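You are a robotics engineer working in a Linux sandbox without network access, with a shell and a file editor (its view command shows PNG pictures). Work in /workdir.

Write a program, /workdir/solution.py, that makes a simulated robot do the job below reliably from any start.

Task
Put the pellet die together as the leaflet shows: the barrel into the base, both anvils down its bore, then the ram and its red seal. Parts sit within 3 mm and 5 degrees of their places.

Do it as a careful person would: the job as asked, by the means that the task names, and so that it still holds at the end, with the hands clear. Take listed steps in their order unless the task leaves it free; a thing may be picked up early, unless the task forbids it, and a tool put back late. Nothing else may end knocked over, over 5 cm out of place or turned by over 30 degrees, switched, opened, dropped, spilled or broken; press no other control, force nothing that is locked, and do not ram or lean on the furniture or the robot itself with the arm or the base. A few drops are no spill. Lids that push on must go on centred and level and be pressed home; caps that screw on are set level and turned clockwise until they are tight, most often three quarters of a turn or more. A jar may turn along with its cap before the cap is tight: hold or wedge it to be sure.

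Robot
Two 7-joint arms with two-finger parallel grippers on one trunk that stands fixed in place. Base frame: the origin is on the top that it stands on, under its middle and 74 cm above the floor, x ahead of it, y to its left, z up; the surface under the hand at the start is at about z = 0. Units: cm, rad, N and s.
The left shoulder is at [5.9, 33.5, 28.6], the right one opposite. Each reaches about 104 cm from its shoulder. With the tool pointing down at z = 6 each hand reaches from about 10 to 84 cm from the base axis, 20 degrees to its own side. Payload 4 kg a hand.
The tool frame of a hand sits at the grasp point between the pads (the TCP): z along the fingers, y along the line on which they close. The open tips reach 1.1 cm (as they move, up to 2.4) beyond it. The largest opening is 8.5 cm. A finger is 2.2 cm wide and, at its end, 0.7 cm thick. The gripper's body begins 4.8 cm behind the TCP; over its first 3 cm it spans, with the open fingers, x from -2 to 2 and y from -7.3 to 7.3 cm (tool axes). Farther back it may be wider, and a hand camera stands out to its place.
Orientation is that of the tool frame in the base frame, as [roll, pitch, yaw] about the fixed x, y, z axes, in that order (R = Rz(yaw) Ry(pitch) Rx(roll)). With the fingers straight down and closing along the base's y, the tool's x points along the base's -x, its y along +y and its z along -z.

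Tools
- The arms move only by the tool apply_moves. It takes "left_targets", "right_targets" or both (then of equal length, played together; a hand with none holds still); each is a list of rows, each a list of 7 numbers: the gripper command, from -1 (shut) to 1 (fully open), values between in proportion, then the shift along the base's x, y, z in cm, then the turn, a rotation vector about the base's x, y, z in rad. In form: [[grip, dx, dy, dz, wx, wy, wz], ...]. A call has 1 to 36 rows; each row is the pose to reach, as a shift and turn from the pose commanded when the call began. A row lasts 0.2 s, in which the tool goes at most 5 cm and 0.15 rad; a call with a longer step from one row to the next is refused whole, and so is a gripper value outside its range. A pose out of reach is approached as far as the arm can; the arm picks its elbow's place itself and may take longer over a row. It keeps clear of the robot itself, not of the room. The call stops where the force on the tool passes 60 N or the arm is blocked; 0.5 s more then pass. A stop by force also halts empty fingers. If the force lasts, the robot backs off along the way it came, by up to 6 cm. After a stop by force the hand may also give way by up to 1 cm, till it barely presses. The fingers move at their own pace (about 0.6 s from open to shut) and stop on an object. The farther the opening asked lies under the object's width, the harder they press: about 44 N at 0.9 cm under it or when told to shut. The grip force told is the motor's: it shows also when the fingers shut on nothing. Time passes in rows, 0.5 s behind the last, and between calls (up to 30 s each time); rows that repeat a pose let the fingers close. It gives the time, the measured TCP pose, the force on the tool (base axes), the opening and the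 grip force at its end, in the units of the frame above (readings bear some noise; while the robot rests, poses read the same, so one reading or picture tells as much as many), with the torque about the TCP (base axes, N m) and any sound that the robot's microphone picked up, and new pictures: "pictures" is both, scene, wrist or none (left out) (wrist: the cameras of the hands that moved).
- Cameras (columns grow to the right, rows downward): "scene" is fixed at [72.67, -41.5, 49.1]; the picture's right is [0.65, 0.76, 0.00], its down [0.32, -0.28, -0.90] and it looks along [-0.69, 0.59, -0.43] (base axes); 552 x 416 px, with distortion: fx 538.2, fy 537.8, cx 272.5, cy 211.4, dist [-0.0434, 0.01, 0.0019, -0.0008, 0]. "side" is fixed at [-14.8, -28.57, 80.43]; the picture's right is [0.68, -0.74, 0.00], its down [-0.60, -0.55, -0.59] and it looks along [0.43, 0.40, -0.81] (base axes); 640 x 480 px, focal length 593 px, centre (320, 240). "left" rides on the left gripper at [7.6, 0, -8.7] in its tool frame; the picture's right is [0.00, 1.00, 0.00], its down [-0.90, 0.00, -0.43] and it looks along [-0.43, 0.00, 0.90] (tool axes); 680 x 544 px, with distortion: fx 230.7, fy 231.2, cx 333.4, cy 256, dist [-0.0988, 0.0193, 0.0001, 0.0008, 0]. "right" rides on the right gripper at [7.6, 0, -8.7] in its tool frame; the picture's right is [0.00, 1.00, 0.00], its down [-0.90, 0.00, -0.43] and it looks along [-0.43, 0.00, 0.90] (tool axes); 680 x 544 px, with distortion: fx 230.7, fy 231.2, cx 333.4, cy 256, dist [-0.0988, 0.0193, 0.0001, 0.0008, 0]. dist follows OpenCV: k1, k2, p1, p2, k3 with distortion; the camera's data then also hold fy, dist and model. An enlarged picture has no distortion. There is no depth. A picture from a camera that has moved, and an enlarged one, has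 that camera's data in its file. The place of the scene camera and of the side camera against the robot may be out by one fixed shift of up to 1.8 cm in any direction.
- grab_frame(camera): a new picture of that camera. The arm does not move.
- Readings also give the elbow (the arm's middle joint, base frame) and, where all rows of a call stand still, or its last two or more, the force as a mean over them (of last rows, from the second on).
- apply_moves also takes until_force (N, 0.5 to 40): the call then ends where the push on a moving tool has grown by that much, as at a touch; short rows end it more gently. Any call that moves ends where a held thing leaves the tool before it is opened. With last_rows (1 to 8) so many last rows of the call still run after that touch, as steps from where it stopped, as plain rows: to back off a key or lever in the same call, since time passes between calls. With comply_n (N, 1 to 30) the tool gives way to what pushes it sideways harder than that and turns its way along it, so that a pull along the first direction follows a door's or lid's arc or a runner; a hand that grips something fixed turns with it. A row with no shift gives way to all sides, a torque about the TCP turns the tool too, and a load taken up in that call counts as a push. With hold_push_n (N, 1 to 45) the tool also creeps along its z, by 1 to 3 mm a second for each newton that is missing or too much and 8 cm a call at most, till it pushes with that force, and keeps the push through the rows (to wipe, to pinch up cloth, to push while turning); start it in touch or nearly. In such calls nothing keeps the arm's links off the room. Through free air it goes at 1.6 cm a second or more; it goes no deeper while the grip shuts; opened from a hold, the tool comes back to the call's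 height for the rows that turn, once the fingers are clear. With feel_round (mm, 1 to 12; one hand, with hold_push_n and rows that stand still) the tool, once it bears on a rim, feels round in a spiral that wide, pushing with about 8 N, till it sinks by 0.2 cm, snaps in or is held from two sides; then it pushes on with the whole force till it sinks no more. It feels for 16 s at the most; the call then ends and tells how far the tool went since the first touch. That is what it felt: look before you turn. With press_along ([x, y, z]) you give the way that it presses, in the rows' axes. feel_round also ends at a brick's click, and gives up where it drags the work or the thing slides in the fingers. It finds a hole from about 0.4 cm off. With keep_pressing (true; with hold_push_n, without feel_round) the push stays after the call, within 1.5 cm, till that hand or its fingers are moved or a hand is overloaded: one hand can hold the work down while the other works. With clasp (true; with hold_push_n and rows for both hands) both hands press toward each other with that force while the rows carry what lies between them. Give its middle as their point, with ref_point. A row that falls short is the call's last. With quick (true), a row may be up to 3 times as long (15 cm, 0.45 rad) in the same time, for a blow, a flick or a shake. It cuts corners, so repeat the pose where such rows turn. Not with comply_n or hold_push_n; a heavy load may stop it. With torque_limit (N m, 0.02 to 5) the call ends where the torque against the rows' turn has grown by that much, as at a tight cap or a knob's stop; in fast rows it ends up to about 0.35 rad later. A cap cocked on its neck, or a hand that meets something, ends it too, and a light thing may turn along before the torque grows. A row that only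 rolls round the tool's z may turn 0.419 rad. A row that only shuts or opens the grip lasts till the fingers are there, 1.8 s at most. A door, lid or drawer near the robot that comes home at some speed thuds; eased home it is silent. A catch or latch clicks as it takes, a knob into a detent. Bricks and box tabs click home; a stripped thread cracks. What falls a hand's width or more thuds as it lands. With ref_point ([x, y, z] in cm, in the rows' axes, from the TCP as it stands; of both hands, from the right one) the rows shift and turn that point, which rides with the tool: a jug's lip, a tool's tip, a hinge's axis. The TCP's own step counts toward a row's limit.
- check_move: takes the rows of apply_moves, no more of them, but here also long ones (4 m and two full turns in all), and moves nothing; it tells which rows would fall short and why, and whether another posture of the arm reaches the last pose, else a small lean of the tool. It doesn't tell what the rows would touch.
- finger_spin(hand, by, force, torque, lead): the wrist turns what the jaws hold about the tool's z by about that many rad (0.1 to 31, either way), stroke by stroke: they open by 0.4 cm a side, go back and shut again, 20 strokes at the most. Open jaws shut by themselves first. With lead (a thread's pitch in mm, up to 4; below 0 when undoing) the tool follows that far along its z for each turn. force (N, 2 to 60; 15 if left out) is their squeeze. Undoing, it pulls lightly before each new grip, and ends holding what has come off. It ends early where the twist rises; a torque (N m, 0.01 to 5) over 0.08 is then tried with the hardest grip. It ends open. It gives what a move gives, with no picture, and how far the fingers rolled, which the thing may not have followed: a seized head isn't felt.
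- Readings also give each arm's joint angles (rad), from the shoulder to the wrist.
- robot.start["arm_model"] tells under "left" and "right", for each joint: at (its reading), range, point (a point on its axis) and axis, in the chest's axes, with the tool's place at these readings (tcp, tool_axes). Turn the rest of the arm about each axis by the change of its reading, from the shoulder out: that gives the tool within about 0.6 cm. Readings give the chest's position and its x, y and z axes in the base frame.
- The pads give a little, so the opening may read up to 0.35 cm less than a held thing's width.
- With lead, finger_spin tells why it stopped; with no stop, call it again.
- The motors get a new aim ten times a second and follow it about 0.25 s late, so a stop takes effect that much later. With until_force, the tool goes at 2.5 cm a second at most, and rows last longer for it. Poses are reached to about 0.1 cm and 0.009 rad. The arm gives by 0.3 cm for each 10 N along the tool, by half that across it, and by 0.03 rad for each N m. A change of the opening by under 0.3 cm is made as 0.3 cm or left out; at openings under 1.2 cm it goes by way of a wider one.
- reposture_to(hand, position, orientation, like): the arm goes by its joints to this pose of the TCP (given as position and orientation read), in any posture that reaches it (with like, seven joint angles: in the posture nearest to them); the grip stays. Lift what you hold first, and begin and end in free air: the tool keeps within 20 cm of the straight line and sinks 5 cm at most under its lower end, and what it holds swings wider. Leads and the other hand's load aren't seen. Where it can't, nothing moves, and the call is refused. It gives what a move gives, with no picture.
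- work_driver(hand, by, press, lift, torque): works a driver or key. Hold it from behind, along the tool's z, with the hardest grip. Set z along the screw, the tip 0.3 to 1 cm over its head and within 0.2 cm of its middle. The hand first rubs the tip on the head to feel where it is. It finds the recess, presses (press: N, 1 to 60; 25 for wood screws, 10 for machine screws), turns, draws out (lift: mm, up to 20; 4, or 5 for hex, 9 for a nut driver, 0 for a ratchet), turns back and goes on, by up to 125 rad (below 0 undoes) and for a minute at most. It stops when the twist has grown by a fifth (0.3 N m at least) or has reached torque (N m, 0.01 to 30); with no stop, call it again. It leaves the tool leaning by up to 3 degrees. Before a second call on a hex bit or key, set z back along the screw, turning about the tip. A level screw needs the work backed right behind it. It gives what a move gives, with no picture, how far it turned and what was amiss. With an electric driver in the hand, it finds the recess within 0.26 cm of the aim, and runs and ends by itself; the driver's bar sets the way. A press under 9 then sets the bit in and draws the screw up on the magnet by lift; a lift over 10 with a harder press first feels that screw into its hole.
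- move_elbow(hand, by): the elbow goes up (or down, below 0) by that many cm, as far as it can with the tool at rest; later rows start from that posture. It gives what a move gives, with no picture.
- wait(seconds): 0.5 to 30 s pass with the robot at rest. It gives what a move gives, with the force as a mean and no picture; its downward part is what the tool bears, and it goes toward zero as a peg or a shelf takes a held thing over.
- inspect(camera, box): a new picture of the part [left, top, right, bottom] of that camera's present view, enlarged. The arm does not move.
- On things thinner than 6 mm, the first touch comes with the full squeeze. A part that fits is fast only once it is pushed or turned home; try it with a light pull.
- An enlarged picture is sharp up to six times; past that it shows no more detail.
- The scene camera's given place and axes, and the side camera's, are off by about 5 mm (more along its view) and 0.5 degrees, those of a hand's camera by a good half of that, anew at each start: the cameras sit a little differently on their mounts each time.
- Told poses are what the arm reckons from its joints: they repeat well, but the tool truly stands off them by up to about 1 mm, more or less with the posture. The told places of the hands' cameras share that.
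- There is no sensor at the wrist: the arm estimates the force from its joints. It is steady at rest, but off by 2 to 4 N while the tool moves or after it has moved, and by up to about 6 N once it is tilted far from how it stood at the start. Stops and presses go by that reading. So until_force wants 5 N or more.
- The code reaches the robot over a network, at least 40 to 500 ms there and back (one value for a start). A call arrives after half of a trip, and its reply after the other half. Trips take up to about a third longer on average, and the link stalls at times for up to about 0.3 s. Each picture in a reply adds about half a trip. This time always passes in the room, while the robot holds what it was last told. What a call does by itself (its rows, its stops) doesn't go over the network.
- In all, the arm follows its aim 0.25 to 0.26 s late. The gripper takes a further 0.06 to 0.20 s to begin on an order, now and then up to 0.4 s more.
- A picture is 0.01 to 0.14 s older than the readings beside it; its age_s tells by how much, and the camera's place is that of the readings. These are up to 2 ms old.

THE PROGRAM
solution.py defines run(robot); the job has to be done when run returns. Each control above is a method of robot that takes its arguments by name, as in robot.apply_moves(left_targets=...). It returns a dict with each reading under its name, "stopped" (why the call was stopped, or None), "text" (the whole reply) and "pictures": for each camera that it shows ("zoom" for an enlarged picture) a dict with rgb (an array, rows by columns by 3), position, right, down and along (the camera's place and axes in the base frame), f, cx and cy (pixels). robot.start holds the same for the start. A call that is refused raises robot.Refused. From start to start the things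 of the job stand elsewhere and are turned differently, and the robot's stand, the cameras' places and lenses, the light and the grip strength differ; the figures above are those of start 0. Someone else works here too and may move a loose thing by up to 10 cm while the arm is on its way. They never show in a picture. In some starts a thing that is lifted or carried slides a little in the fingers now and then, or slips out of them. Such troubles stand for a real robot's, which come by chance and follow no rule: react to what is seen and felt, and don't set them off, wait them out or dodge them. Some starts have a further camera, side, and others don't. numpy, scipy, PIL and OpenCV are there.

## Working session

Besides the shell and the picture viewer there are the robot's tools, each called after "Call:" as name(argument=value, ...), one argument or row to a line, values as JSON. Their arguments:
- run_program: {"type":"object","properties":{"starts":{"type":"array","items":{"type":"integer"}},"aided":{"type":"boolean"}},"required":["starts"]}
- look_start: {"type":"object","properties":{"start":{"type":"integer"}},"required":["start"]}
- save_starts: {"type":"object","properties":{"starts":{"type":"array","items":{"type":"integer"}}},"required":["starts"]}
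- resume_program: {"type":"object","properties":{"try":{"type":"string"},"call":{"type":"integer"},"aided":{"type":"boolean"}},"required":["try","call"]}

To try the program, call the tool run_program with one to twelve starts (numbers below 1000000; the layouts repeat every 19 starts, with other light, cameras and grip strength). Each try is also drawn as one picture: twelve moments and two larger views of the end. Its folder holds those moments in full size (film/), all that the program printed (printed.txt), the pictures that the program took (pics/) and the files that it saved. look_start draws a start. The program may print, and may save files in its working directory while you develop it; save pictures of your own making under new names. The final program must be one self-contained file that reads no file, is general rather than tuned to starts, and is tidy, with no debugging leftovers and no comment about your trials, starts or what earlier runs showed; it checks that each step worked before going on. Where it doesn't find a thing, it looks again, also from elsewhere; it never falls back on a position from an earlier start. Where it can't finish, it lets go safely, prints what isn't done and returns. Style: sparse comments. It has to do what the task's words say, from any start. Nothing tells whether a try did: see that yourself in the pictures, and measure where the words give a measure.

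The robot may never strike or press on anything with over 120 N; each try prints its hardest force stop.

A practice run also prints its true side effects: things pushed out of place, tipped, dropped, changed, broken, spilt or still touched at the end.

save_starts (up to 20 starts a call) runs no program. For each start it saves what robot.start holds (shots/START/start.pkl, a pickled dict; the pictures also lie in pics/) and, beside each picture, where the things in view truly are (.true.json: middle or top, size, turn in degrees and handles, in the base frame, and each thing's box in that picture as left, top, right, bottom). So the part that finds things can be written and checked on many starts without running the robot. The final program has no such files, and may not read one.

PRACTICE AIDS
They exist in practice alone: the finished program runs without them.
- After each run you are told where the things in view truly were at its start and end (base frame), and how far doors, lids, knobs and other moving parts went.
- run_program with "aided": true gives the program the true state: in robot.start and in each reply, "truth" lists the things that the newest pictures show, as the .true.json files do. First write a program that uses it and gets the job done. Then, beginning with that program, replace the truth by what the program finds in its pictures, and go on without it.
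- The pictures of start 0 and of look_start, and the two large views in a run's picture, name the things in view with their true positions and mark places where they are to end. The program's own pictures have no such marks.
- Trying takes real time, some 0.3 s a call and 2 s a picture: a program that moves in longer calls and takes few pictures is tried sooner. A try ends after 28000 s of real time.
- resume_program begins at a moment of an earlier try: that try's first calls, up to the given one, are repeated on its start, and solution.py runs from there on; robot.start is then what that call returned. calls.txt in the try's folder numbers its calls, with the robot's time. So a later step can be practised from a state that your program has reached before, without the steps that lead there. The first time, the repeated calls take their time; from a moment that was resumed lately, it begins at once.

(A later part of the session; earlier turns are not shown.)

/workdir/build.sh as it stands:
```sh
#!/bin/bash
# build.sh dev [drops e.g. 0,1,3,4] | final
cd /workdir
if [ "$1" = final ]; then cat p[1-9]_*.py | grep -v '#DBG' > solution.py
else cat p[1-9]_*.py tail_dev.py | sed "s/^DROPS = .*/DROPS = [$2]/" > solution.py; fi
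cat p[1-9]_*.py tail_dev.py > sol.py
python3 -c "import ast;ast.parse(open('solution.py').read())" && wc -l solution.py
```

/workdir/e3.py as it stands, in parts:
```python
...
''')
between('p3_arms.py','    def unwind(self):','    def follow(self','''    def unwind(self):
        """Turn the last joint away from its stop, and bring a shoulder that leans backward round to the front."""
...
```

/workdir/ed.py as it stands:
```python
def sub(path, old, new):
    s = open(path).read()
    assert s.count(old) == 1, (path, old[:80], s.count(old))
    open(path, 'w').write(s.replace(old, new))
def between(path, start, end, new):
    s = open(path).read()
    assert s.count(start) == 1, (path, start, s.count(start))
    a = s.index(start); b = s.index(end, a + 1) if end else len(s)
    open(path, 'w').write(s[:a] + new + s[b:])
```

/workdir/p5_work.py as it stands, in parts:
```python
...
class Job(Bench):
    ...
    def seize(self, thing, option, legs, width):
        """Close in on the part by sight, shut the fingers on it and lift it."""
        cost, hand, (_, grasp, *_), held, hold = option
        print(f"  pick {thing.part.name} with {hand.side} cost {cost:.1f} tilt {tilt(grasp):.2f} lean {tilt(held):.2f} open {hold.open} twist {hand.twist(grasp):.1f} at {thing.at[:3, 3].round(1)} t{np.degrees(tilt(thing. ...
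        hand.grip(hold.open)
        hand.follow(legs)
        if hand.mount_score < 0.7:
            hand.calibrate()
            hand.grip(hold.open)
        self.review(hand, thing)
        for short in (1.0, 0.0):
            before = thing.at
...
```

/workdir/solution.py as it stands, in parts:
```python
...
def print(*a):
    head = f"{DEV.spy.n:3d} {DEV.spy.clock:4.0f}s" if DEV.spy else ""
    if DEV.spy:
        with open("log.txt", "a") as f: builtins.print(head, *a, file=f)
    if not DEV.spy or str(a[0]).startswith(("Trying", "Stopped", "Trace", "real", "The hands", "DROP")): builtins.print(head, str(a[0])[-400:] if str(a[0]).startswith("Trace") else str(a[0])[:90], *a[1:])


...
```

```bash
cd /workdir && sed -n 321,640p p5_work.py; cat tail_dev.py
```

```text
        hand.grip(hold.open)
        hand.follow(legs)
        if hand.mount_score < 0.7:
            hand.calibrate()
            hand.grip(hold.open)
        self.review(hand, thing)
        for short in (1.0, 0.0):
            before = thing.at
            if not self.examine(hand, thing) and (short or tilt(before) < 0.8):
                thing.reject()
                raise Setback("it isn't where it was")
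            axis = thing.at[:3, 2] * np.sign(thing.at[:3, 2] @ before[:3, 2])
            grasp = pose(thing.at[:3, 3], np.cross(before[:3, 2], axis)) @ pose(-before[:3, 3]) @ grasp
            tight = self.effort(hand, [grasp], hold.open, self.obstacles(hand, thing)) == np.inf
            if tight or gap(before, thing.at) > 1.5 or axis @ before[:3, 2] < np.cos(0.25):
                raise Setback("it lies otherwise than was thought")
            if short:
                hand.move(backed(grasp, 4), backed(grasp, short), step=1.0, until_force=12)
        hand.move(grasp, step=0.3, until_force=12)
        hand.grip(hold.shut)
        if abs(hand["opening"] - width) > 0.4:
            hand.grip(hold.open)
            hand.move(backed(hand.aim, 5))
            thing.fell = True
            thing.reject()
            raise Setback("the fingers missed it")
        hand.load, hand.held, hand.hold = thing, held, hold
        hand.move(self.lifted(thing, hand.aim), step=0.8)

    def sight_load(self, hand):
        """Measure how the part sits in the fingers; tells whether it was seen.

        One picture tells little about distance, so a slide is sought along the plumb line first.
        """
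        part = hand.load.part
        view = hand.zoom((hand.aim @ hand.held)[:3, 3], part.extent + 0.5)
        pinch = pose((part.height - hand.hold.depth) / 2 * UP)
        forms = [Squeezed(part, hand.held[1, :3], loss) for loss in SQUASHES] if part is SEAL else [part]
        shapes = [Stack([(form, -pinch[2, 3])]) for form in forms]
        expected, closing = hand.aim @ hand.held @ pinch, hand.aim[:3, 1]
        centre, level = expected[:3, 3], unit(np.cross(closing, UP))
        plumb, fingers = np.cross(level, closing), hand.fingers()
        options = dict(screens=fingers + self.standing(), prior=expected, window=0.12 * view.scale(centre),
                       axes=np.column_stack([level, closing, plumb]))
        guesses = nudged(expected, 0.08, [level, plumb])
        sigma = [0.03 if part is SEAL else 0.08, 0.03, 0.1, 0.004, 0.03, 0.004]
        at, score, shape = max(((*best_fit(view, s, guesses, sigma, **options), s) for s in shapes), key=lambda r: r[1])
        small = view.shrunk(14 / view.scale(centre))
        for enough, aside, play in ((0.45, [0], 0.04), (0.36, np.arange(-0.6, 0.7, 0.15), 1)):
            if score < enough or (gap(at, expected) > 0.15 and play < 1):
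                guesses = [pose(centre + x * level + z * plumb, turn * closing) @ pose(-centre) @ expected
                           for x, z, turn in grid(aside, np.arange(-2.4, 0.8, 0.15), np.arange(-0.6, 0.7, 0.15))]
                guesses = sorted(guesses, key=lambda g: -agreement(small, shape, g, fingers))[:10]
                slid, slid_score = best_fit(view, shape, [at] + guesses, [play, 0.03, 1, 0.004, 0.5, 0.004], **options)
                if slid_score > score + 0.08:
                    at, score = slid, slid_score
        at = at @ np.linalg.inv(pinch)
        DEV.note(hand, view, hand.load, at, score, "held", shape.layers[0][0], options["screens"], np.linalg.inv(hand.held) @ np.linalg.inv(hand.aim) @ at)  #DBG
        if score > 0.28:
            hand.held = np.linalg.inv(hand.aim) @ at
        return score > 0.28

    def check_load(self, hand):
        thing = hand.load
        pinched = hand["opening"] > 2 * thing.part.radius - 0.5
        if not (pinched and (self.sight_load(hand) or thing.part is not SEAL)):
            thing.lose((hand.aim @ hand.held)[:3, 3])
            hand.load, thing.fell = None, True
            thing.entered = thing.part in (RAM, SEAL) and self.from_die(thing.last) < 5
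            hand.grip(hand.hold.open)
            raise Setback("it slipped from the fingers")

    # ---- seating

    def carry(self, hand, site):
        """Bring the held part over the site; tells whether this grip allows that."""
        part, options = hand.load.part, []
        for cost, tool in self.placings(hand, part, hand.held, hand.hold.open, site, self.obstacles(hand)):
            above = shifted(tool, self.hover(part, site, (tool @ hand.held)[:3, 3]) * UP)
            options.append((cost + 0.15 * abs(hand.twist(tool) - hand.twist(hand.aim)), hand, [above, tool]))
        option, legs = self.first_open(options)
        if option:
            hand.follow(legs)
        return option is not None

    def lower(self, hand, site, feel):
        """Lower the held part into the site; returns how far it stays above its place."""
        part = hand.load.part
        middle = site.release(part, hand.held)
        if middle is None:
            raise Setback("it has shifted in the fingers")
        goal = righted(hand.aim, hand.held, middle)
        entry = site.mouth + part.height / 2 - middle[2]
        hand.move(shifted(goal, (max(entry, 0) + 0.45) * UP), step=0.5, until_force=12)
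        press = 0.4 if part in (BARREL, RAM) and site.mouth else 0.0

        def shortfall():
            self.check_load(hand)
            return (hand.aim @ hand.held)[2, 3] - middle[2]

        hand.play([shifted(goal, -press * UP)], 0.12, until_force=8)
        print("  lower:", hand.reading["stopped"], hand["contact_force"])  #DBG
        short = shortfall()
        if feel and short > max(0.2, entry - 0.25):
            hand.play([hand.aim] * 2, 1, hold_push_n=8, feel_round=4, press_along=[0, 0, -1])
            print("  feel:", hand.reading["text"][:400])  #DBG
            short = shortfall()
        if press and 0.2 < short < entry - 0.25:
            hand.play([shifted(hand.aim, -(short + 1.0) * UP)], 0.12, until_force=30)
            short = shortfall()
        print(f"  short {short:.2f} of entry {entry:.2f}")  #DBG
        return short

    def release(self, hand):
        thing = hand.load
        thing.at, hand.load = hand.aim @ hand.held, None
        hand.grip(hand.hold.open)
        hand.move(backed(hand.aim, 6), step=1.0)

    def put_down(self, hand):
        """Lower what the hand holds till it meets what lies under it, and let go."""
        if hand.load:
            hand.play([shifted(hand.aim, -(hand.aim @ hand.held)[2, 3] * UP)], 0.15, until_force=8)
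            self.release(hand)

    def set_aside(self, hand):
        thing = hand.load
        site = self.spare_site(thing)
        if not self.carry(hand, site):
            raise Unfinished(f"the {thing.part.name} can't be set down")
        self.review(hand, None)
        self.check_load(hand)
        site = self.spare_site(thing) if thing.part is RAM else site
        if self.lower(hand, site, True) > 0.5:
            hand.move(shifted(hand.aim, 2 * UP), step=0.5)
            raise Setback("it can't be set down there")
        self.release(hand)

    def insert(self, hand):
        thing = hand.load
        if not self.carry(hand, self.die_site(thing)):
            self.set_aside(hand)
            raise Setback("it needs another grip")
        for attempt in range(4):
            self.track_die(hand)
            self.check_load(hand)
            site = self.die_site(thing)
            above = righted(hand.aim, hand.held, np.array([*site.middle[:2], site.mouth + thing.part.height / 2 + 1.2]))
            if flat_gap(above, hand.aim) < 0.6 and swing_between(above, hand.aim) < 0.08:
                short = self.lower(hand, site, attempt > 0 and thing.part is not SEAL)
                if thing.part is RAM and short < -0.25 and self.bore_is_deeper(hand):
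                    hand.move(shifted(hand.aim, 5 * UP), step=0.5)
                    self.pieces[2].seated, self.pieces[2].fell = False, True
                    self.pieces[2].lose(self.base.at[:3, 3])
                    raise Setback("an anvil is missing from the bore")
                if short < (0.3 if thing.part is SEAL else 0.2):
                    thing.entered = True
                    return self.release(hand)
            hand.move(above, step=0.5)
        self.set_aside(hand)
        raise Setback("it doesn't go in")

    def bore_is_deeper(self, hand):
        hand.play([shifted(hand.aim, -0.8 * UP)], 0.12, until_force=8)
        self.check_load(hand)
        return (hand.aim @ hand.held)[2, 3] < self.die_pose(hand.load.seat - 0.6)[2, 3]

    def on_axis(self, hand, thing, heights):
        """The part's pose on the die's axis near one of the heights, or None."""
        part = thing.part
        view = hand.zoom(self.die_pose(np.mean(heights))[:3, 3], part.extent + 0.5 + np.ptp(heights) / 3)
        screens, window = self.screens(hand, thing), 0.12 * view.scale(self.die_pose(heights[0])[:3, 3])
        guesses = [self.die_pose(z) for z in heights]
        at, score = best_fit(view, part, guesses, [0.06, 0.06, 0.3, 0.03, 0.03, 0.03], window, screens=screens)
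        if score < 0.6 and part is not ANVIL:
            cocked = [shifted(guess, 0.1 * way) @ pose(turn=0.15 * np.cross(UP, way))
                      for guess, way in grid((at, guesses[-1]), circle(8))]
            at, score = best_fit(view, part, [at] + cocked, [0.15, 0.15, 0.3, 0.1, 0.1, 0.1], window, screens=screens)
        DEV.note(hand, view, thing, at, score, "on_axis", part, screens)  #DBG
        return at if score > (0.5 if part is ANVIL else SEEN) and flat_gap(at, self.base.at) < 0.45 else None

    def press(self, thing):
        """Push a part that stands proud home with the finger tips; if these lean, they cock it."""
        part, width = thing.part, 1.7 if thing.part.bore else 0.0
        floor = MOUTHS[ANVIL] - 0.45 if part is ANVIL else thing.seat
        travel = thing.at[2, 3] - self.die_pose(floor)[2, 3]
        solids, options = self.fixtures(thing, self.base), []
        for hand, lean, roll in grid(self.hands, PRESS_LEANS, ROLLS):
            held = held_pose(part, lean, 0, width, min(8 * abs(lean), PAD_HALF + 0.15))
            tool = self.die_pose(floor) @ pose(turn=roll * UP) @ np.linalg.inv(held)
            poses = [shifted(tool, (travel + 1.8) * UP), tool]
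            cost = self.effort(hand, poses, width, solids) + 100 * abs(lean)
            cost += gap(hand.aim, tool) / 30 + 0.2 * swing_between(hand.aim, tool)
            options.append((cost, hand, poses, held))
        option, legs = self.first_open(options)
        if option is None:
            raise Setback("no hand reaches to press it")
        _, hand, _, held = option
        hand.grip(width)
        hand.follow(legs)
        self.track_die(hand)
        goal = righted(hand.aim, held, self.die_pose(floor)[:3, 3])
        hand.move(shifted(goal, (travel + 0.7) * UP), step=0.4, until_force=12)
        hand.play([shifted(goal, -0.3 * UP)], 0.12, until_force=35)
        for _ in range(16):
            home = hand.measured()[2, 3] - goal[2, 3] < 0.15
            print(f"  press short {hand.measured()[2, 3] - goal[2, 3]:.2f} lean {tilt(goal):.2f}", hand["contact_force"], hand.opening, hand.reading["stopped"])  #DBG
            if hand["contact_force"][2] > (25 if home else 44) or hand.play([shifted(hand.aim, -0.3 * UP)], 0.12):
                break
        thing.at = self.die_pose(floor)
        hand.move(shifted(hand.aim, (travel + 4.5) * UP), step=0.8)
        return hand

    def confirm(self, hand, thing):
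        """See that the part is home, pressing it there if it stands proud."""
        part = thing.part
        proud = MOUTHS[part] + part.height / 2
        heights = np.arange(BARREL_TOP - 0.25 if part is ANVIL else thing.seat, proud + 0.1, 0.25)
        for presses in range(3):
            if presses:
                hand = self.press(thing)
            self.track_die(hand)
            at = self.on_axis(hand, thing, heights)
            if part is ANVIL:
                home = at is None or at[2, 3] < MOUTHS[ANVIL] - 0.3
            else:
                limit = 0.3 if presses else 0.2
                home = at is not None and gap(at, self.die_pose(thing.seat)) < limit and tilt(at) < 0.08
            if home:
                thing.seated = True
                return
            if at is None:
                break
            thing.at = at
        if at is None or part is not SEAL:
            thing.lose(self.base.at[:3, 3])
            thing.fell = True
        raise Setback("it isn't home")

    # ---- the whole job

    def step(self, thing):
        hand = next((h for h in self.hands if h.load), None)
        if hand:
            self.check_load(hand)
        self.find([self.base])
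        if hand and hand.load is not thing:
            return self.set_aside(hand)
        if thing.entered:
            hand = self.visit(self.base.at[:3, 3], 28)
            if hand is None:
                raise Setback("no camera gets near the die")
        else:
            if hand is None and self.fell_in(thing):
                thing.seated = True
                return
            if hand is None:
                self.find([thing])
                hand = self.pick(thing)
            self.bore_probed |= thing.part is RAM
            self.insert(hand)
        self.confirm(hand, thing)
        print(f"The {thing.part.name} is in place.")

    def fell_in(self, thing):
        """Whether an anvil that was lost over the bore lies nowhere near; the ram's depth then tells for sure."""
        if thing.part is not ANVIL or self.bore_probed or thing.at is not None or thing.last is None:
            return False
        return flat_gap(pose(thing.last), self.base.at) < 1 and not self.find([thing], looks=2, needed=False)

    def assemble(self):
        self.survey()
        while thing := next((t for t in self.pieces if not t.seated), None):
            thing.attempts += 1
            if thing.attempts > ATTEMPTS:
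                raise Unfinished(f"the {thing.part.name} failed too often")
            try:
                self.step(thing)
            except (Setback, self.robot.Refused) as trouble:
                print(f"Trying the {thing.part.name} again: {trouble}.")

    def stand_clear(self):
        for hand in self.hands:
            try:
                if hand.load:
                    self.set_aside(hand)
            except (Setback, Unfinished, self.robot.Refused):
                self.put_down(hand)
            self.park(hand)


def run(robot):
    job = Job(robot)
    try:
        job.assemble()
    except Exception as trouble:
        import traceback; traceback.print_exc()  #DBG
        left = ", ".join(t.part.name for t in job.pieces if not t.seated)
        print(f"Stopped: {trouble}. Not in place: {left}.")
    try:
        job.stand_clear()
    except Exception as trouble:
        import traceback; traceback.print_exc()  #DBG
        print(f"The hands aren't parked: {trouble}.")


# ================================================================ development only
import os, pickle, time, traceback, builtins
np.set_printoptions(precision=2, suppress=True, linewidth=200)
NAMES = {"base": "die base", "barrel": "die barrel", "anvil": "die anvil", "ram": "die ram", "seal": "ram seal"}


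DROPS = [] # SET


class Spy:
    def __init__(self, robot):
        self.robot, self.start, self.Refused = robot, robot.start, robot.Refused
        self.n, self.truth, self.clock, self.log = 0, {}, 0, []
        self.take(robot.start)
        self.rng = np.random.default_rng(int(robot.start["pictures"]["left"]["rgb"].sum()))
        self.drops = list(DROPS)

    def take(self, r):
        self.clock = r.get("clock", self.clock)
        if r.get("truth"):
            self.truth = {}
            for t in r["truth"]: self.truth.setdefault(t["name"], []).append(t)

    def dropping(self, kw):
        job = DEV.job
        hand = next((h for h in job.hands if h.load), None) if job else None
        if hand is None or f"{hand.side}_targets" not in kw or len(kw) > 1: return None
        key, i = f"{hand.side}_targets", job.pieces.index(hand.load)
        rows = kw[key]
        if i not in self.drops or len(rows) < 3 or self.rng.random() > (0.8 if np.linalg.norm(rows[-1][1:3]) > 6 else 0.15): return None
        self.drops.remove(i)
        k, grip = int(self.rng.integers(0, len(rows) - 1)), rows[0][0]
        kw[key] = [[(2 * (hand.hold.open + 0.5) / 8.5 - 1) if j >= k else grip, *row[1:]] for j, row in enumerate((rows + rows[-1:] * 2)[:k + 3])]
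        print(f"DROP {hand.load.part.name} near {(hand.aim[:3, 3] + rows[k][1:4]).round(0)}")
        return key, grip

    def __getattr__(self, name):
        def call(**kw):
            self.n += 1
            drop = name == "apply_moves" and self.dropping(kw)
            r = getattr(self.robot, name)(**kw)
            if drop:
                key, grip = drop
                r = dict(self.robot.apply_moves(**{key: [[grip, 0, 0, 0, 0, 0, 0]] * 2}), stopped="stopped: the held thing left the tool")
            self.take(r)
            self.log.append((self.n, name, kw, {k: v for k, v in r.items() if k != "pictures"}))
            if r.get("stopped") and "until_force" not in kw: print("  STOPPED", r["stopped"])
            if any(w in r.get("text", "") for w in ("thud", "click", "crack", "heard", "sound")): print("  SOUND", [l for l in r["text"].split("\n") if any(w in l for w in ("thud", "click", "crack", "heard", "sound"))])
            return r
        return call


class Dev:
    spy, k, notes, job = None, 0, [], None

    def note(self, hand, view, thing, at, score, tag, shape, screens, change=None):
        self.k += 1
        text = f"   [{self.k}] {tag} {thing.part.name} {hand.side[0]} {score:.2f} {at[:3, 3]} tilt {np.degrees(tilt(at)):.1f} {view.scale(at[:3, 3]):.0f}px/cm"
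        if change is not None: text += f" slid {change[:3, 3]} {np.degrees(tilt(change)):.1f}"
        ts = self.spy.truth.get(NAMES[thing.part.name]) if self.spy else None
        if ts:
            def centre(t):
                c = np.array(t["centre"], float)
                return c - heading(np.radians(t["yaw"]) + np.pi / 2) if thing.part is BASE else c
            t = min(ts, key=lambda t: np.linalg.norm(centre(t) - at[:3, 3]))
            text += f"  ERR {at[:3, 3] - centre(t)} t{t['tilt']}"
        print(text)
        if self.spy is None: return
        os.makedirs("dbg", exist_ok=True)
        m = view.rgb[:, :, ::-1].copy()
        for u in visible_edges(view, shape, at, screens, 72)[1]: cv2.circle(m, (int(u[0] * 16), int(u[1] * 16)), 14, (0, 255, 0), -1, cv2.LINE_AA, 4)
        cv2.putText(m, f"{self.k} {tag} {thing.part.name} {score:.2f}", (5, 30), 0, 1, (0, 255, 255), 2)
        cv2.imwrite(f"dbg/{self.k:03d}.jpg", m)
        self.notes.append(dict(k=self.k, call=self.spy.n, tag=tag, part=thing.part.name, at=at, score=score, aim=hand.aim, frame=view.frame, held=hand.held,
                               opening=hand.opening, screens=[s.corners for s in screens], layers=[(p.name, z) for p, z in getattr(shape, "layers", [])],
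                               picture={k: (cv2.imencode(".png", v)[1] if k == "rgb" else v) for k, v in view.picture.items()}))

    def furniture(self, bench, score):
        self.job = bench
        f = lambda m: None if m is None else f"({m[0, 3]:.1f},{m[1, 3]:.1f},{np.degrees(bearing(m[:3, 0])):.0f})"
        print(f"   holder {f(bench.holder)} {score:.2f} leaflet {f(bench.leaflet)} {bench.leaflet_rank:.1f}")


DEV = Dev()
plain_run = run


def print(*a):
    head = f"{DEV.spy.n:3d} {DEV.spy.clock:4.0f}s" if DEV.spy else ""
    if DEV.spy:
        with open("log.txt", "a") as f: builtins.print(head, *a, file=f)
    if not DEV.spy or str(a[0]).startswith(("Trying", "Stopped", "Trace", "real", "The hands", "DROP")): builtins.print(head, str(a[0])[-400:] if str(a[0]).startswith("Trace") else str(a[0])[:90], *a[1:])


def run(robot):
    DEV.spy, DEV.k, DEV.notes, DEV.job = Spy(robot), 0, [], None
    t0, c0 = time.time(), time.process_time()
    try:
        plain_run(DEV.spy)
    except Exception:
        print(traceback.format_exc())
    finally:
        print(f"real {time.time() - t0:.0f} s, cpu {time.process_time() - c0:.0f} s, {__import__('resource').getrusage(0).ru_maxrss // 1024} MB")
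        pickle.dump(dict(log=DEV.spy.log, notes=DEV.notes), open("dev.pkl", "wb"))
```

```bash
cd /workdir && python3 - <<'E'
from ed import sub
sub('p5_work.py', "        cost, hand, (_, grasp, *_), held, hold = option\n", "        _, hand, (_, grasp, *_), held, hold = option\n")
sub('p5_work.py', "cost {cost:.1f} tilt", "cost {option[0]:.1f} tilt")
E
./build.sh final && awk 'length>120{print FILENAME": "FNR}' solution.py; grep -n "DEV\|DBG\|traceback\|print(" solution.py; python3 -m pyflakes solution.py 2>&1 | head
```

```text
1900 solution.py
1861:        print(f"The {thing.part.name} is in place.")
1878:                print(f"Trying the {thing.part.name} again: {trouble}.")
1896:        print(f"Stopped: {trouble}. Not in place: {left}.")
1900:        print(f"The hands aren't parked: {trouble}.")
python3.13: No module named pyflakes
```

```bash
cd /workdir && python3 - <<'E'
import ast,re,collections
src=open('solution.py').read()
t=ast.parse(src)
names=collections.Counter(re.findall(r'[A-Za-z_][A-Za-z_0-9]*',src))
for n in ast.walk(t):
    if isinstance(n,(ast.FunctionDef,ast.ClassDef)) and names[n.name]<2: print('unused def',n.name)
for n in t.body:
    if isinstance(n,ast.Assign):
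        for x in ast.walk(n):
            if isinstance(x,ast.Name) and isinstance(x.ctx,ast.Store) and names[x.id]<2: print('unused const',x.id)
# unused locals / args
for f in ast.walk(t):
    if isinstance(f,ast.FunctionDef):
        st={x.id for x in ast.walk(f) if isinstance(x,ast.Name) and isinstance(x.ctx,ast.Store)}|{a.arg for a in f.args.args}
        ld={x.id for x in ast.walk(f) if isinstance(x,ast.Name) and isinstance(x.ctx,ast.Load)}
        u=st-ld-{'_','self'}
        if u: print(f.name,u)
E
grep -n "except self.robot.Refused as" -A3 solution.py
```

```text
unused def __getitem__
edges {'eye'}
869:        except self.robot.Refused as refusal:
870-            return False
871-        return "every row is in reach" in text
872-
```

```bash
cd /workdir && python3 - <<'E'
from ed import sub
sub('p3_arms.py', """        except self.robot.Refused as refusal:
            print("  check refused", refusal)  #DBG
""", """        except self.robot.Refused:
            print("  check refused")  #DBG
""")
E
./build.sh final
```

```text
1900 solution.py
```

Call:
run_program(
  starts=[61,62,63,64,65,66,67,68,69,70],
  aided=false,
)

```text
start 61: the program ran to its end; ended at 233 s after 168 calls; force stops 0; side effects: none; picture: runs/028_start61/film.png
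truly, at the start (base frame, cm): die base middle [19.6, 10.6, 1.2], turned 64.0 degrees; die barrel middle [12.6, -7.9, 2.5], turned -146.0 degrees; die anvil middle [23.0, -17.0, 1.3], turned 12.0 degrees; die anvil middle [8.9, -24.7, 0.5], turned 120.0 degrees; die ram middle [22.5, -21.5, 3.7], turned -90.0 degrees; ram seal middle [21.2, -26.5, 0.5], turned 22.0 degrees; pellet die leaflet middle [46.2, 7.3, 13.3], turned -76.0 degrees; lens wipe box middle [64.0, -41.0, 3.5], turned -97.0 degrees; die parts holder middle [20.0, -15.5, 1.2], turned -90.0 degrees
truly, at the end (base frame, cm): die base middle [19.6, 10.5, 1.2], turned 64.0 degrees; die barrel middle [20.5, 10.1, 3.6], turned -117.0 degrees; die anvil middle [20.5, 10.0, 2.1], turned 19.0 degrees; die anvil middle [20.5, 10.0, 3.1], turned 130.0 degrees; die ram middle [20.5, 10.0, 6.5], turned -75.0 degrees; ram seal middle [20.5, 10.0, 6.1], turned 37.0 degrees
The barrel is in place.
The anvil is in place.
The anvil is in place.
The ram is in place.
The seal is in place.

start 62: the program ran to its end; ended at 301 s after 175 calls; force stops 0; side effects: none; picture: runs/028_start62/film.png
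truly, at the start (base frame, cm): die base middle [17.7, 22.4, 1.2], turned -133.0 degrees; die barrel middle [26.7, -8.2, 2.8], turned 133.0 degrees; die anvil middle [18.9, -11.0, 1.3], turned 38.0 degrees; die anvil middle [8.1, -17.1, 0.5], turned -170.0 degrees; die ram middle [22.1, -15.0, 3.7], turned -100.0 degrees; ram seal middle [23.5, 4.9, 0.5], turned 63.0 degrees; pellet die leaflet middle [43.8, 25.7, 13.3], turned -83.0 degrees; die parts holder middle [20.7, -8.7, 1.2], turned -100.0 degrees; lens wipe box middle [64.0, -31.0, 3.5], turned -97.0 degrees; label tape roll middle [64.0, 69.0, 1.0], turned -90.0 degrees
truly, at the end (base frame, cm): die base middle [17.7, 22.4, 1.2], turned -132.0 degrees; die barrel middle [17.0, 23.2, 3.6], turned 117.0 degrees; die anvil middle [17.0, 23.1, 2.1], turned 71.0 degrees; die anvil middle [17.0, 23.2, 3.1], turned 116.0 degrees; die ram middle [17.0, 23.1, 6.5], turned -86.0 degrees; ram seal middle [17.0, 23.2, 6.1], turned 63.0 degrees; pellet die leaflet middle [43.8, 25.7, 13.3], turned -83.0 degrees
The barrel is in place.
The anvil is in place.
The anvil is in place.
The ram is in place.
The seal is in place.

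start 63: the program ran to its end; ended at 284 s after 175 calls; force stops 0; side effects: none; picture: runs/028_start63/film.png
truly, at the start (base frame, cm): die base middle [10.2, 8.5, 1.2], turned -83.0 degrees; die barrel middle [13.9, -6.1, 2.8], turned -137.0 degrees; die anvil middle [11.4, -11.7, 1.3], turned 15.0 degrees; die anvil middle [5.5, -20.8, 0.5], turned -49.0 degrees; die ram middle [18.8, -15.5, 3.7], turned -91.0 degrees; ram seal middle [21.2, -9.9, 1.3], turned -18.0 degrees; pellet die leaflet middle [45.5, 13.5, 13.3], turned -94.0 degrees; lens wipe box middle [59.0, -36.0, 3.5], turned -97.0 degrees; die parts holder middle [16.4, -9.5, 1.2], turned -91.0 degrees
truly, at the end (base frame, cm): die base middle [10.2, 8.5, 1.2], turned -83.0 degrees; die barrel middle [9.2, 8.4, 3.6], turned 118.0 degrees; die anvil middle [9.2, 8.4, 3.1], turned 27.0 degrees; die anvil middle [9.2, 8.4, 2.1], turned 65.0 degrees; die ram middle [9.2, 8.4, 6.5], turned -91.0 degrees; ram seal middle [9.2, 8.4, 6.1], turned -33.0 degrees
The barrel is in place.
The anvil is in place.
The anvil is in place.
The ram is in place.
The seal is in place.

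start 64: the program ran to its end; ended at 336 s after 184 calls; force stops 0; side effects: none; picture: runs/028_start64/film.png
truly, at the start (base frame, cm): die base middle [14.0, 20.9, 1.2], turned -21.0 degrees; die barrel middle [11.4, 4.8, 2.5], turned -78.0 degrees; die anvil middle [9.9, -0.8, 1.3], turned 134.0 degrees; die anvil middle [10.3, -8.7, 1.3], turned 178.0 degrees; die ram middle [17.5, -11.5, 3.7], turned -90.0 degrees; ram seal middle [17.1, -16.2, 0.5], turned -148.0 degrees; pellet die leaflet middle [37.3, 21.0, 13.3], turned -76.0 degrees; die parts holder middle [15.0, -5.5, 1.2], turned -90.0 degrees; label tape roll middle [59.0, 69.0, 1.0], turned -90.0 degrees
truly, at the end (base frame, cm): die base middle [14.0, 20.9, 1.2], turned -21.0 degrees; die barrel middle [13.6, 20.0, 3.6], turned -79.0 degrees; die anvil middle [13.6, 20.0, 2.1], turned 132.0 degrees; die anvil middle [13.6, 20.0, 3.1], turned 71.0 degrees; die ram middle [13.6, 20.0, 6.5], turned -102.0 degrees; ram seal middle [13.7, 20.0, 6.1], turned 138.0 degrees; pellet die leaflet middle [37.3, 21.0, 13.3], turned -76.0 degrees
The barrel is in place.
The anvil is in place.
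Trying the anvil again: it isn't where it was.
The anvil is in place.
The ram is in place.
The seal is in place.

start 65: the program ran to its end; ended at 240 s after 168 calls; force stops 0; side effects: none; picture: runs/028_start65/film.png
truly, at the start (base frame, cm): die base middle [23.9, 13.5, 1.2], turned 80.0 degrees; die barrel middle [27.1, -9.7, 2.5], turned -128.0 degrees; die anvil middle [13.1, -8.1, 0.5], turned 127.0 degrees; die anvil middle [14.7, -21.4, 0.5], turned -179.0 degrees; die ram middle [22.5, -16.5, 3.7], turned -90.0 degrees; ram seal middle [19.2, -21.2, 0.5], turned -1.0 degrees; pellet die leaflet middle [48.9, 2.7, 13.3], turned -77.0 degrees; die parts holder middle [20.0, -10.5, 1.2], turned -90.0 degrees; lens wipe box middle [64.0, -36.0, 3.5], turned -97.0 degrees
truly, at the end (base frame, cm): die base middle [23.9, 13.5, 1.2], turned 80.0 degrees; die barrel middle [24.9, 13.3, 3.6], turned -101.0 degrees; die anvil middle [24.9, 13.3, 3.1], turned 146.0 degrees; die anvil middle [24.9, 13.3, 2.1], turned -164.0 degrees; die ram middle [24.9, 13.3, 6.5], turned -60.0 degrees; ram seal middle [24.9, 13.3, 6.1], turned 29.0 degrees
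The barrel is in place.
The anvil is in place.
The anvil is in place.
The ram is in place.
The seal is in place.

start 66: the program ran to its end; ended at 517 s after 260 calls; force stops 0; side effects: none; picture: runs/028_start66/film.png
truly, at the start (base frame, cm): die base middle [24.6, 12.8, 1.2], turned -91.0 degrees; die barrel middle [21.2, -6.4, 2.8], turned -83.0 degrees; die anvil middle [20.4, -14.1, 1.3], turned -175.0 degrees; die anvil middle [6.1, -19.3, 0.5], turned 126.0 degrees; die ram middle [23.4, -17.7, 3.7], turned -83.0 degrees; ram seal middle [15.6, -4.5, 1.3], turned 168.0 degrees; pellet die leaflet middle [47.8, 15.8, 13.3], turned -69.0 degrees; lens wipe box middle [64.0, -36.0, 3.5], turned -97.0 degrees; die parts holder middle [20.1, -12.1, 1.2], turned -83.0 degrees
truly, at the end (base frame, cm): die base middle [24.6, 12.7, 1.2], turned -91.0 degrees; die barrel middle [23.7, 12.7, 3.6], turned -71.0 degrees; die anvil middle [23.7, 12.7, 2.1], turned 116.0 degrees; die anvil middle [23.7, 12.7, 3.1], turned 152.0 degrees; die ram middle [23.7, 12.7, 6.5], turned -71.0 degrees; ram seal middle [23.7, 12.7, 6.1], turned -177.0 degrees
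The barrel is in place.
Trying the anvil again: the left arm stopped short: stopped in row 13 (left hand): the held thing left the tool; the commanded pose is now the measured one.
Trying the anvil again: it slipped from the fingers.
Trying the anvil again: it needs another grip.
The anvil is in place.
The anvil is in place.
The ram is in place.
Trying the seal again: it isn't where it was.
The seal is in place.

start 67: the program ran to its end; ended at 1320 s after 479 calls; force stops 0; side effects: none; picture: runs/028_start67/film.png
truly, at the start (base frame, cm): die base middle [40.0, -9.2, 1.2], turned 147.0 degrees; die barrel middle [49.8, 12.6, 2.8], turned 23.0 degrees; die anvil middle [51.5, 4.5, 0.5], turned -30.0 degrees; die anvil middle [65.8, 18.1, 1.3], turned 26.0 degrees; die ram middle [59.4, 20.5, 3.7], turned 45.0 degrees; ram seal middle [58.0, 7.3, 1.3], turned -106.0 degrees; pellet die leaflet middle [25.3, 14.7, 13.3], turned 36.0 degrees; die parts holder middle [56.9, 14.5, 1.2], turned 45.0 degrees
truly, at the end (base frame, cm): die base middle [40.0, -9.2, 1.2], turned 147.0 degrees; die barrel middle [40.5, -8.3, 3.6], turned -6.0 degrees; die anvil middle [40.5, -8.3, 2.1], turned -53.0 degrees; die anvil middle [40.5, -8.4, 3.1], turned 11.0 degrees; die ram middle [62.3, 7.4, 0.7], turned 96.0 degrees; ram seal middle [58.2, 5.2, 1.0], turned -94.0 degrees; lens wipe box middle [43.9, 63.6, 3.5], turned 38.0 degrees
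The barrel is in place.
The anvil is in place.
The anvil is in place.
Trying the ram again: the left arm stopped short: stopped in row 5 (left hand): the held thing left the tool; the commanded pose is now the measured one.
Trying the ram again: it slipped from the fingers.
Trying the ram again: it lies otherwise than was thought.
Trying the ram again: the fingers missed it.
Trying the ram again: no grip reaches it.
Trying the ram again: no grip reaches it.
Trying the ram again: no grip reaches it.
Trying the ram again: no grip reaches it.
Trying the ram again: no grip reaches it.
Trying the ram again: no grip reaches it.
Trying the ram again: no grip reaches it.
Trying the ram again: no grip reaches it.
Stopped: the ram failed too often. Not in place: ram, seal.

start 68: the program ran to its end; ended at 378 s after 262 calls; force stops 0; side effects: none; picture: runs/028_start68/film.png
truly, at the start (base frame, cm): die base middle [10.4, 10.4, 1.2], turned 135.0 degrees; die barrel middle [15.5, -9.3, 2.8], turned -88.0 degrees; die anvil middle [21.9, -15.1, 0.5], turned 131.0 degrees; die anvil middle [4.8, -22.0, 0.5], turned -34.0 degrees; die ram middle [16.6, -20.7, 3.7], turned -88.0 degrees; ram seal middle [13.4, -24.5, 1.0], turned 11.0 degrees; pellet die leaflet middle [36.8, 7.6, 13.3], turned -89.0 degrees; lens wipe box middle [59.0, -41.0, 3.5], turned -97.0 degrees
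truly, at the end (base frame, cm): die base middle [10.4, 10.4, 1.2], turned 135.0 degrees; die barrel middle [11.1, 11.0, 3.6], turned -69.0 degrees; die anvil middle [11.0, 11.0, 2.1], turned -169.0 degrees; die anvil middle [20.3, 2.0, 0.6], turned 135.0 degrees; die ram middle [16.6, -20.7, 3.7], turned -88.0 degrees; ram seal middle [13.4, -24.5, 1.0], turned 11.0 degrees; lens wipe box middle [59.0, -41.0, 3.5], turned -97.0 degrees
The barrel is in place.
The anvil is in place.
Trying the anvil again: the left arm stopped short: stopped in row 16 (left hand): the held thing left the tool; the commanded pose is now the measured one.
Trying the anvil again: it slipped from the fingers.
Trying the anvil again: it needs another grip.
Trying the anvil again: it needs another grip.
Trying the anvil again: it needs another grip.
Trying the anvil again: it needs another grip.
Trying the anvil again: it needs another grip.
Trying the anvil again: it needs another grip.
Trying the anvil again: it needs another grip.
Trying the anvil again: it needs another grip.
Trying the anvil again: it needs another grip.
Trying the anvil again: it needs another grip.
Stopped: the anvil failed too often. Not in place: anvil, ram, seal.

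start 69: the program ran to its end; ended at 290 s after 208 calls; force stops 0; side effects: none; picture: runs/028_start69/film.png
truly, at the start (base frame, cm): die base middle [6.3, -9.1, 1.2], turned 40.0 degrees; die barrel middle [7.8, 10.6, 2.5], turned 10.0 degrees; die anvil middle [23.0, 13.3, 1.3], turned 111.0 degrees; die anvil middle [28.1, 3.8, 0.5], turned -19.0 degrees; die ram middle [18.7, 13.7, 3.7], turned 42.0 degrees; ram seal middle [14.5, -0.5, 1.3], turned -115.0 degrees
truly, at the end (base frame, cm): die base middle [6.3, -9.1, 1.2], turned 40.0 degrees; die barrel middle [7.0, -9.9, 3.6], turned 65.0 degrees; die anvil middle [7.0, -9.9, 2.1], turned -144.0 degrees; die ram middle [7.0, -9.9, 6.5], turned 18.0 degrees; ram seal middle [7.0, -10.0, 6.1], turned -130.0 degrees
The barrel is in place.
Trying the anvil again: the left arm stopped short: stopped in row 3 (left hand): the held thing left the tool; the commanded pose is now the measured one.
Trying the anvil again: it slipped from the fingers.
The anvil is in place.
The anvil is in place.
Trying the ram again: the left arm stopped short: stopped in row 4 (left hand): the held thing left the tool; the commanded pose is now the measured one.
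Trying the ram again: it slipped from the fingers.
The ram is in place.
The seal is in place.

start 70: the program ran to its end; ended at 341 s after 216 calls; force stops 0; side effects: none; picture: runs/028_start70/film.png
truly, at the start (base frame, cm): die base middle [47.7, -3.1, 1.2], turned 34.0 degrees; die barrel middle [51.4, 5.3, 2.4], turned -85.0 degrees; die anvil middle [53.4, 11.0, 1.3], turned -132.0 degrees; die anvil middle [64.1, 11.9, 1.3], turned -77.0 degrees; die ram middle [60.8, 20.1, 3.7], turned 40.0 degrees; ram seal middle [60.1, 13.7, 1.3], turned 104.0 degrees; die parts holder middle [57.8, 14.3, 1.2], turned 40.0 degrees; pellet die leaflet middle [22.8, 19.0, 13.3], turned 37.0 degrees
truly, at the end (base frame, cm): die base middle [47.7, -3.1, 1.2], turned 34.0 degrees; die barrel middle [48.3, -4.0, 3.6], turned -83.0 degrees; die anvil middle [48.3, -4.0, 2.1], turned -151.0 degrees; die anvil middle [48.3, -4.0, 3.1], turned -95.0 degrees; die ram middle [48.3, -4.0, 6.5], turned 22.0 degrees; ram seal middle [48.3, -4.0, 6.2], turned 89.0 degrees; lens wipe box middle [43.8, 63.6, 3.5], turned 38.0 degrees
The barrel is in place.
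Trying the anvil again: the left arm stopped short: stopped in row 5 (left hand): the held thing left the tool; the commanded pose is now the measured one.
Trying the anvil again: it slipped from the fingers.
The anvil is in place.
The anvil is in place.
Trying the ram again: the left arm stopped short: stopped in row 5 (left hand): the held thing left the tool; the commanded pose is now the measured one.
Trying the ram again: it slipped from the fingers.
Trying the ram again: the left arm stopped short: stopped in row 5 (left hand): the held thing left the tool; the commanded pose is now the measured one.
Trying the ram again: it slipped from the fingers.
The ram is in place.
The seal is in place.
```

```bash
cd /workdir; ls runs/028_start67 runs/028_start68; ls runs/028_start68/pics | wc -l; cat runs/028_start68/calls.txt | cut -c1-200 | sed -n 100,200p
```

```text
runs/028_start67:
calls.txt
film
film.png
pics
printed.txt
solution.py

runs/028_start68:
calls.txt
film
film.png
pics
printed.txt
solution.py
146
100 146.3 s apply_moves
101 148.6 s apply_moves
102 148.7 s grab_frame
103 149.5 s inspect
104 153.5 s inspect
105 157.7 s inspect
106 161.8 s inspect
107 162.8 s check_move
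108 162.9 s check_move
109 162.9 s check_move
110 163.0 s check_move
111 165.2 s apply_moves
112 170.2 s apply_moves
113 170.9 s apply_moves
114 171.0 s check_move
115 171.1 s check_move
116 171.2 s check_move
117 171.5 s check_move
118 172.8 s apply_moves
119 179.9 s apply_moves
120 183.9 s apply_moves
121 183.9 s grab_frame
122 184.0 s inspect
123 186.6 s apply_moves
124 186.6 s inspect
125 188.4 s apply_moves
126 189.8 s apply_moves
127 190.9 s apply_moves
128 191.0 s check_move
129 192.7 s apply_moves
130 197.0 s apply_moves
131 198.5 s apply_moves
132 202.5 s apply_moves
133 203.8 s apply_moves
134 205.8 s apply_moves
135 206.4 s check_move
136 211.1 s apply_moves
137 215.9 s apply_moves
138 216.8 s apply_moves
139 216.9 s grab_frame
140 217.1 s inspect
141 219.6 s apply_moves
142 219.7 s inspect
143 221.4 s apply_moves
144 223.0 s apply_moves
145 224.1 s apply_moves
146 224.2 s check_move
147 225.1 s apply_moves
148 229.1 s apply_moves
149 230.2 s apply_moves
150 232.2 s apply_moves
151 232.7 s check_move
152 233.6 s apply_moves
153 233.7 s grab_frame
154 233.9 s inspect
155 236.4 s apply_moves
156 236.5 s inspect
157 238.2 s apply_moves
158 239.5 s apply_moves
159 240.7 s apply_moves
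160 240.8 s check_move
161 241.7 s apply_moves
162 245.6 s apply_moves
163 246.8 s apply_moves
164 248.7 s apply_moves
165 249.2 s check_move
166 250.3 s apply_moves
167 250.4 s grab_frame
168 250.6 s inspect
169 253.1 s apply_moves
170 253.1 s inspect
171 254.8 s apply_moves
172 256.1 s apply_moves
173 257.3 s apply_moves
174 257.3 s check_move
175 258.3 s apply_moves
176 262.4 s apply_moves
177 263.5 s apply_moves
178 265.3 s apply_moves
179 265.8 s check_move
180 266.8 s apply_moves
181 266.8 s grab_frame
182 267.1 s inspect
183 269.6 s apply_moves
184 269.6 s inspect
185 271.4 s apply_moves
186 272.8 s apply_moves
187 273.9 s apply_moves
188 274.0 s check_move
189 277.9 s apply_moves
190 279.1 s apply_moves
191 281.0 s apply_moves
192 281.6 s check_move
193 282.5 s apply_moves
194 282.6 s grab_frame
195 282.8 s inspect
196 285.3 s apply_moves
197 285.3 s inspect
198 287.1 s apply_moves
199 288.4 s apply_moves
200 289.6 s apply_moves
```

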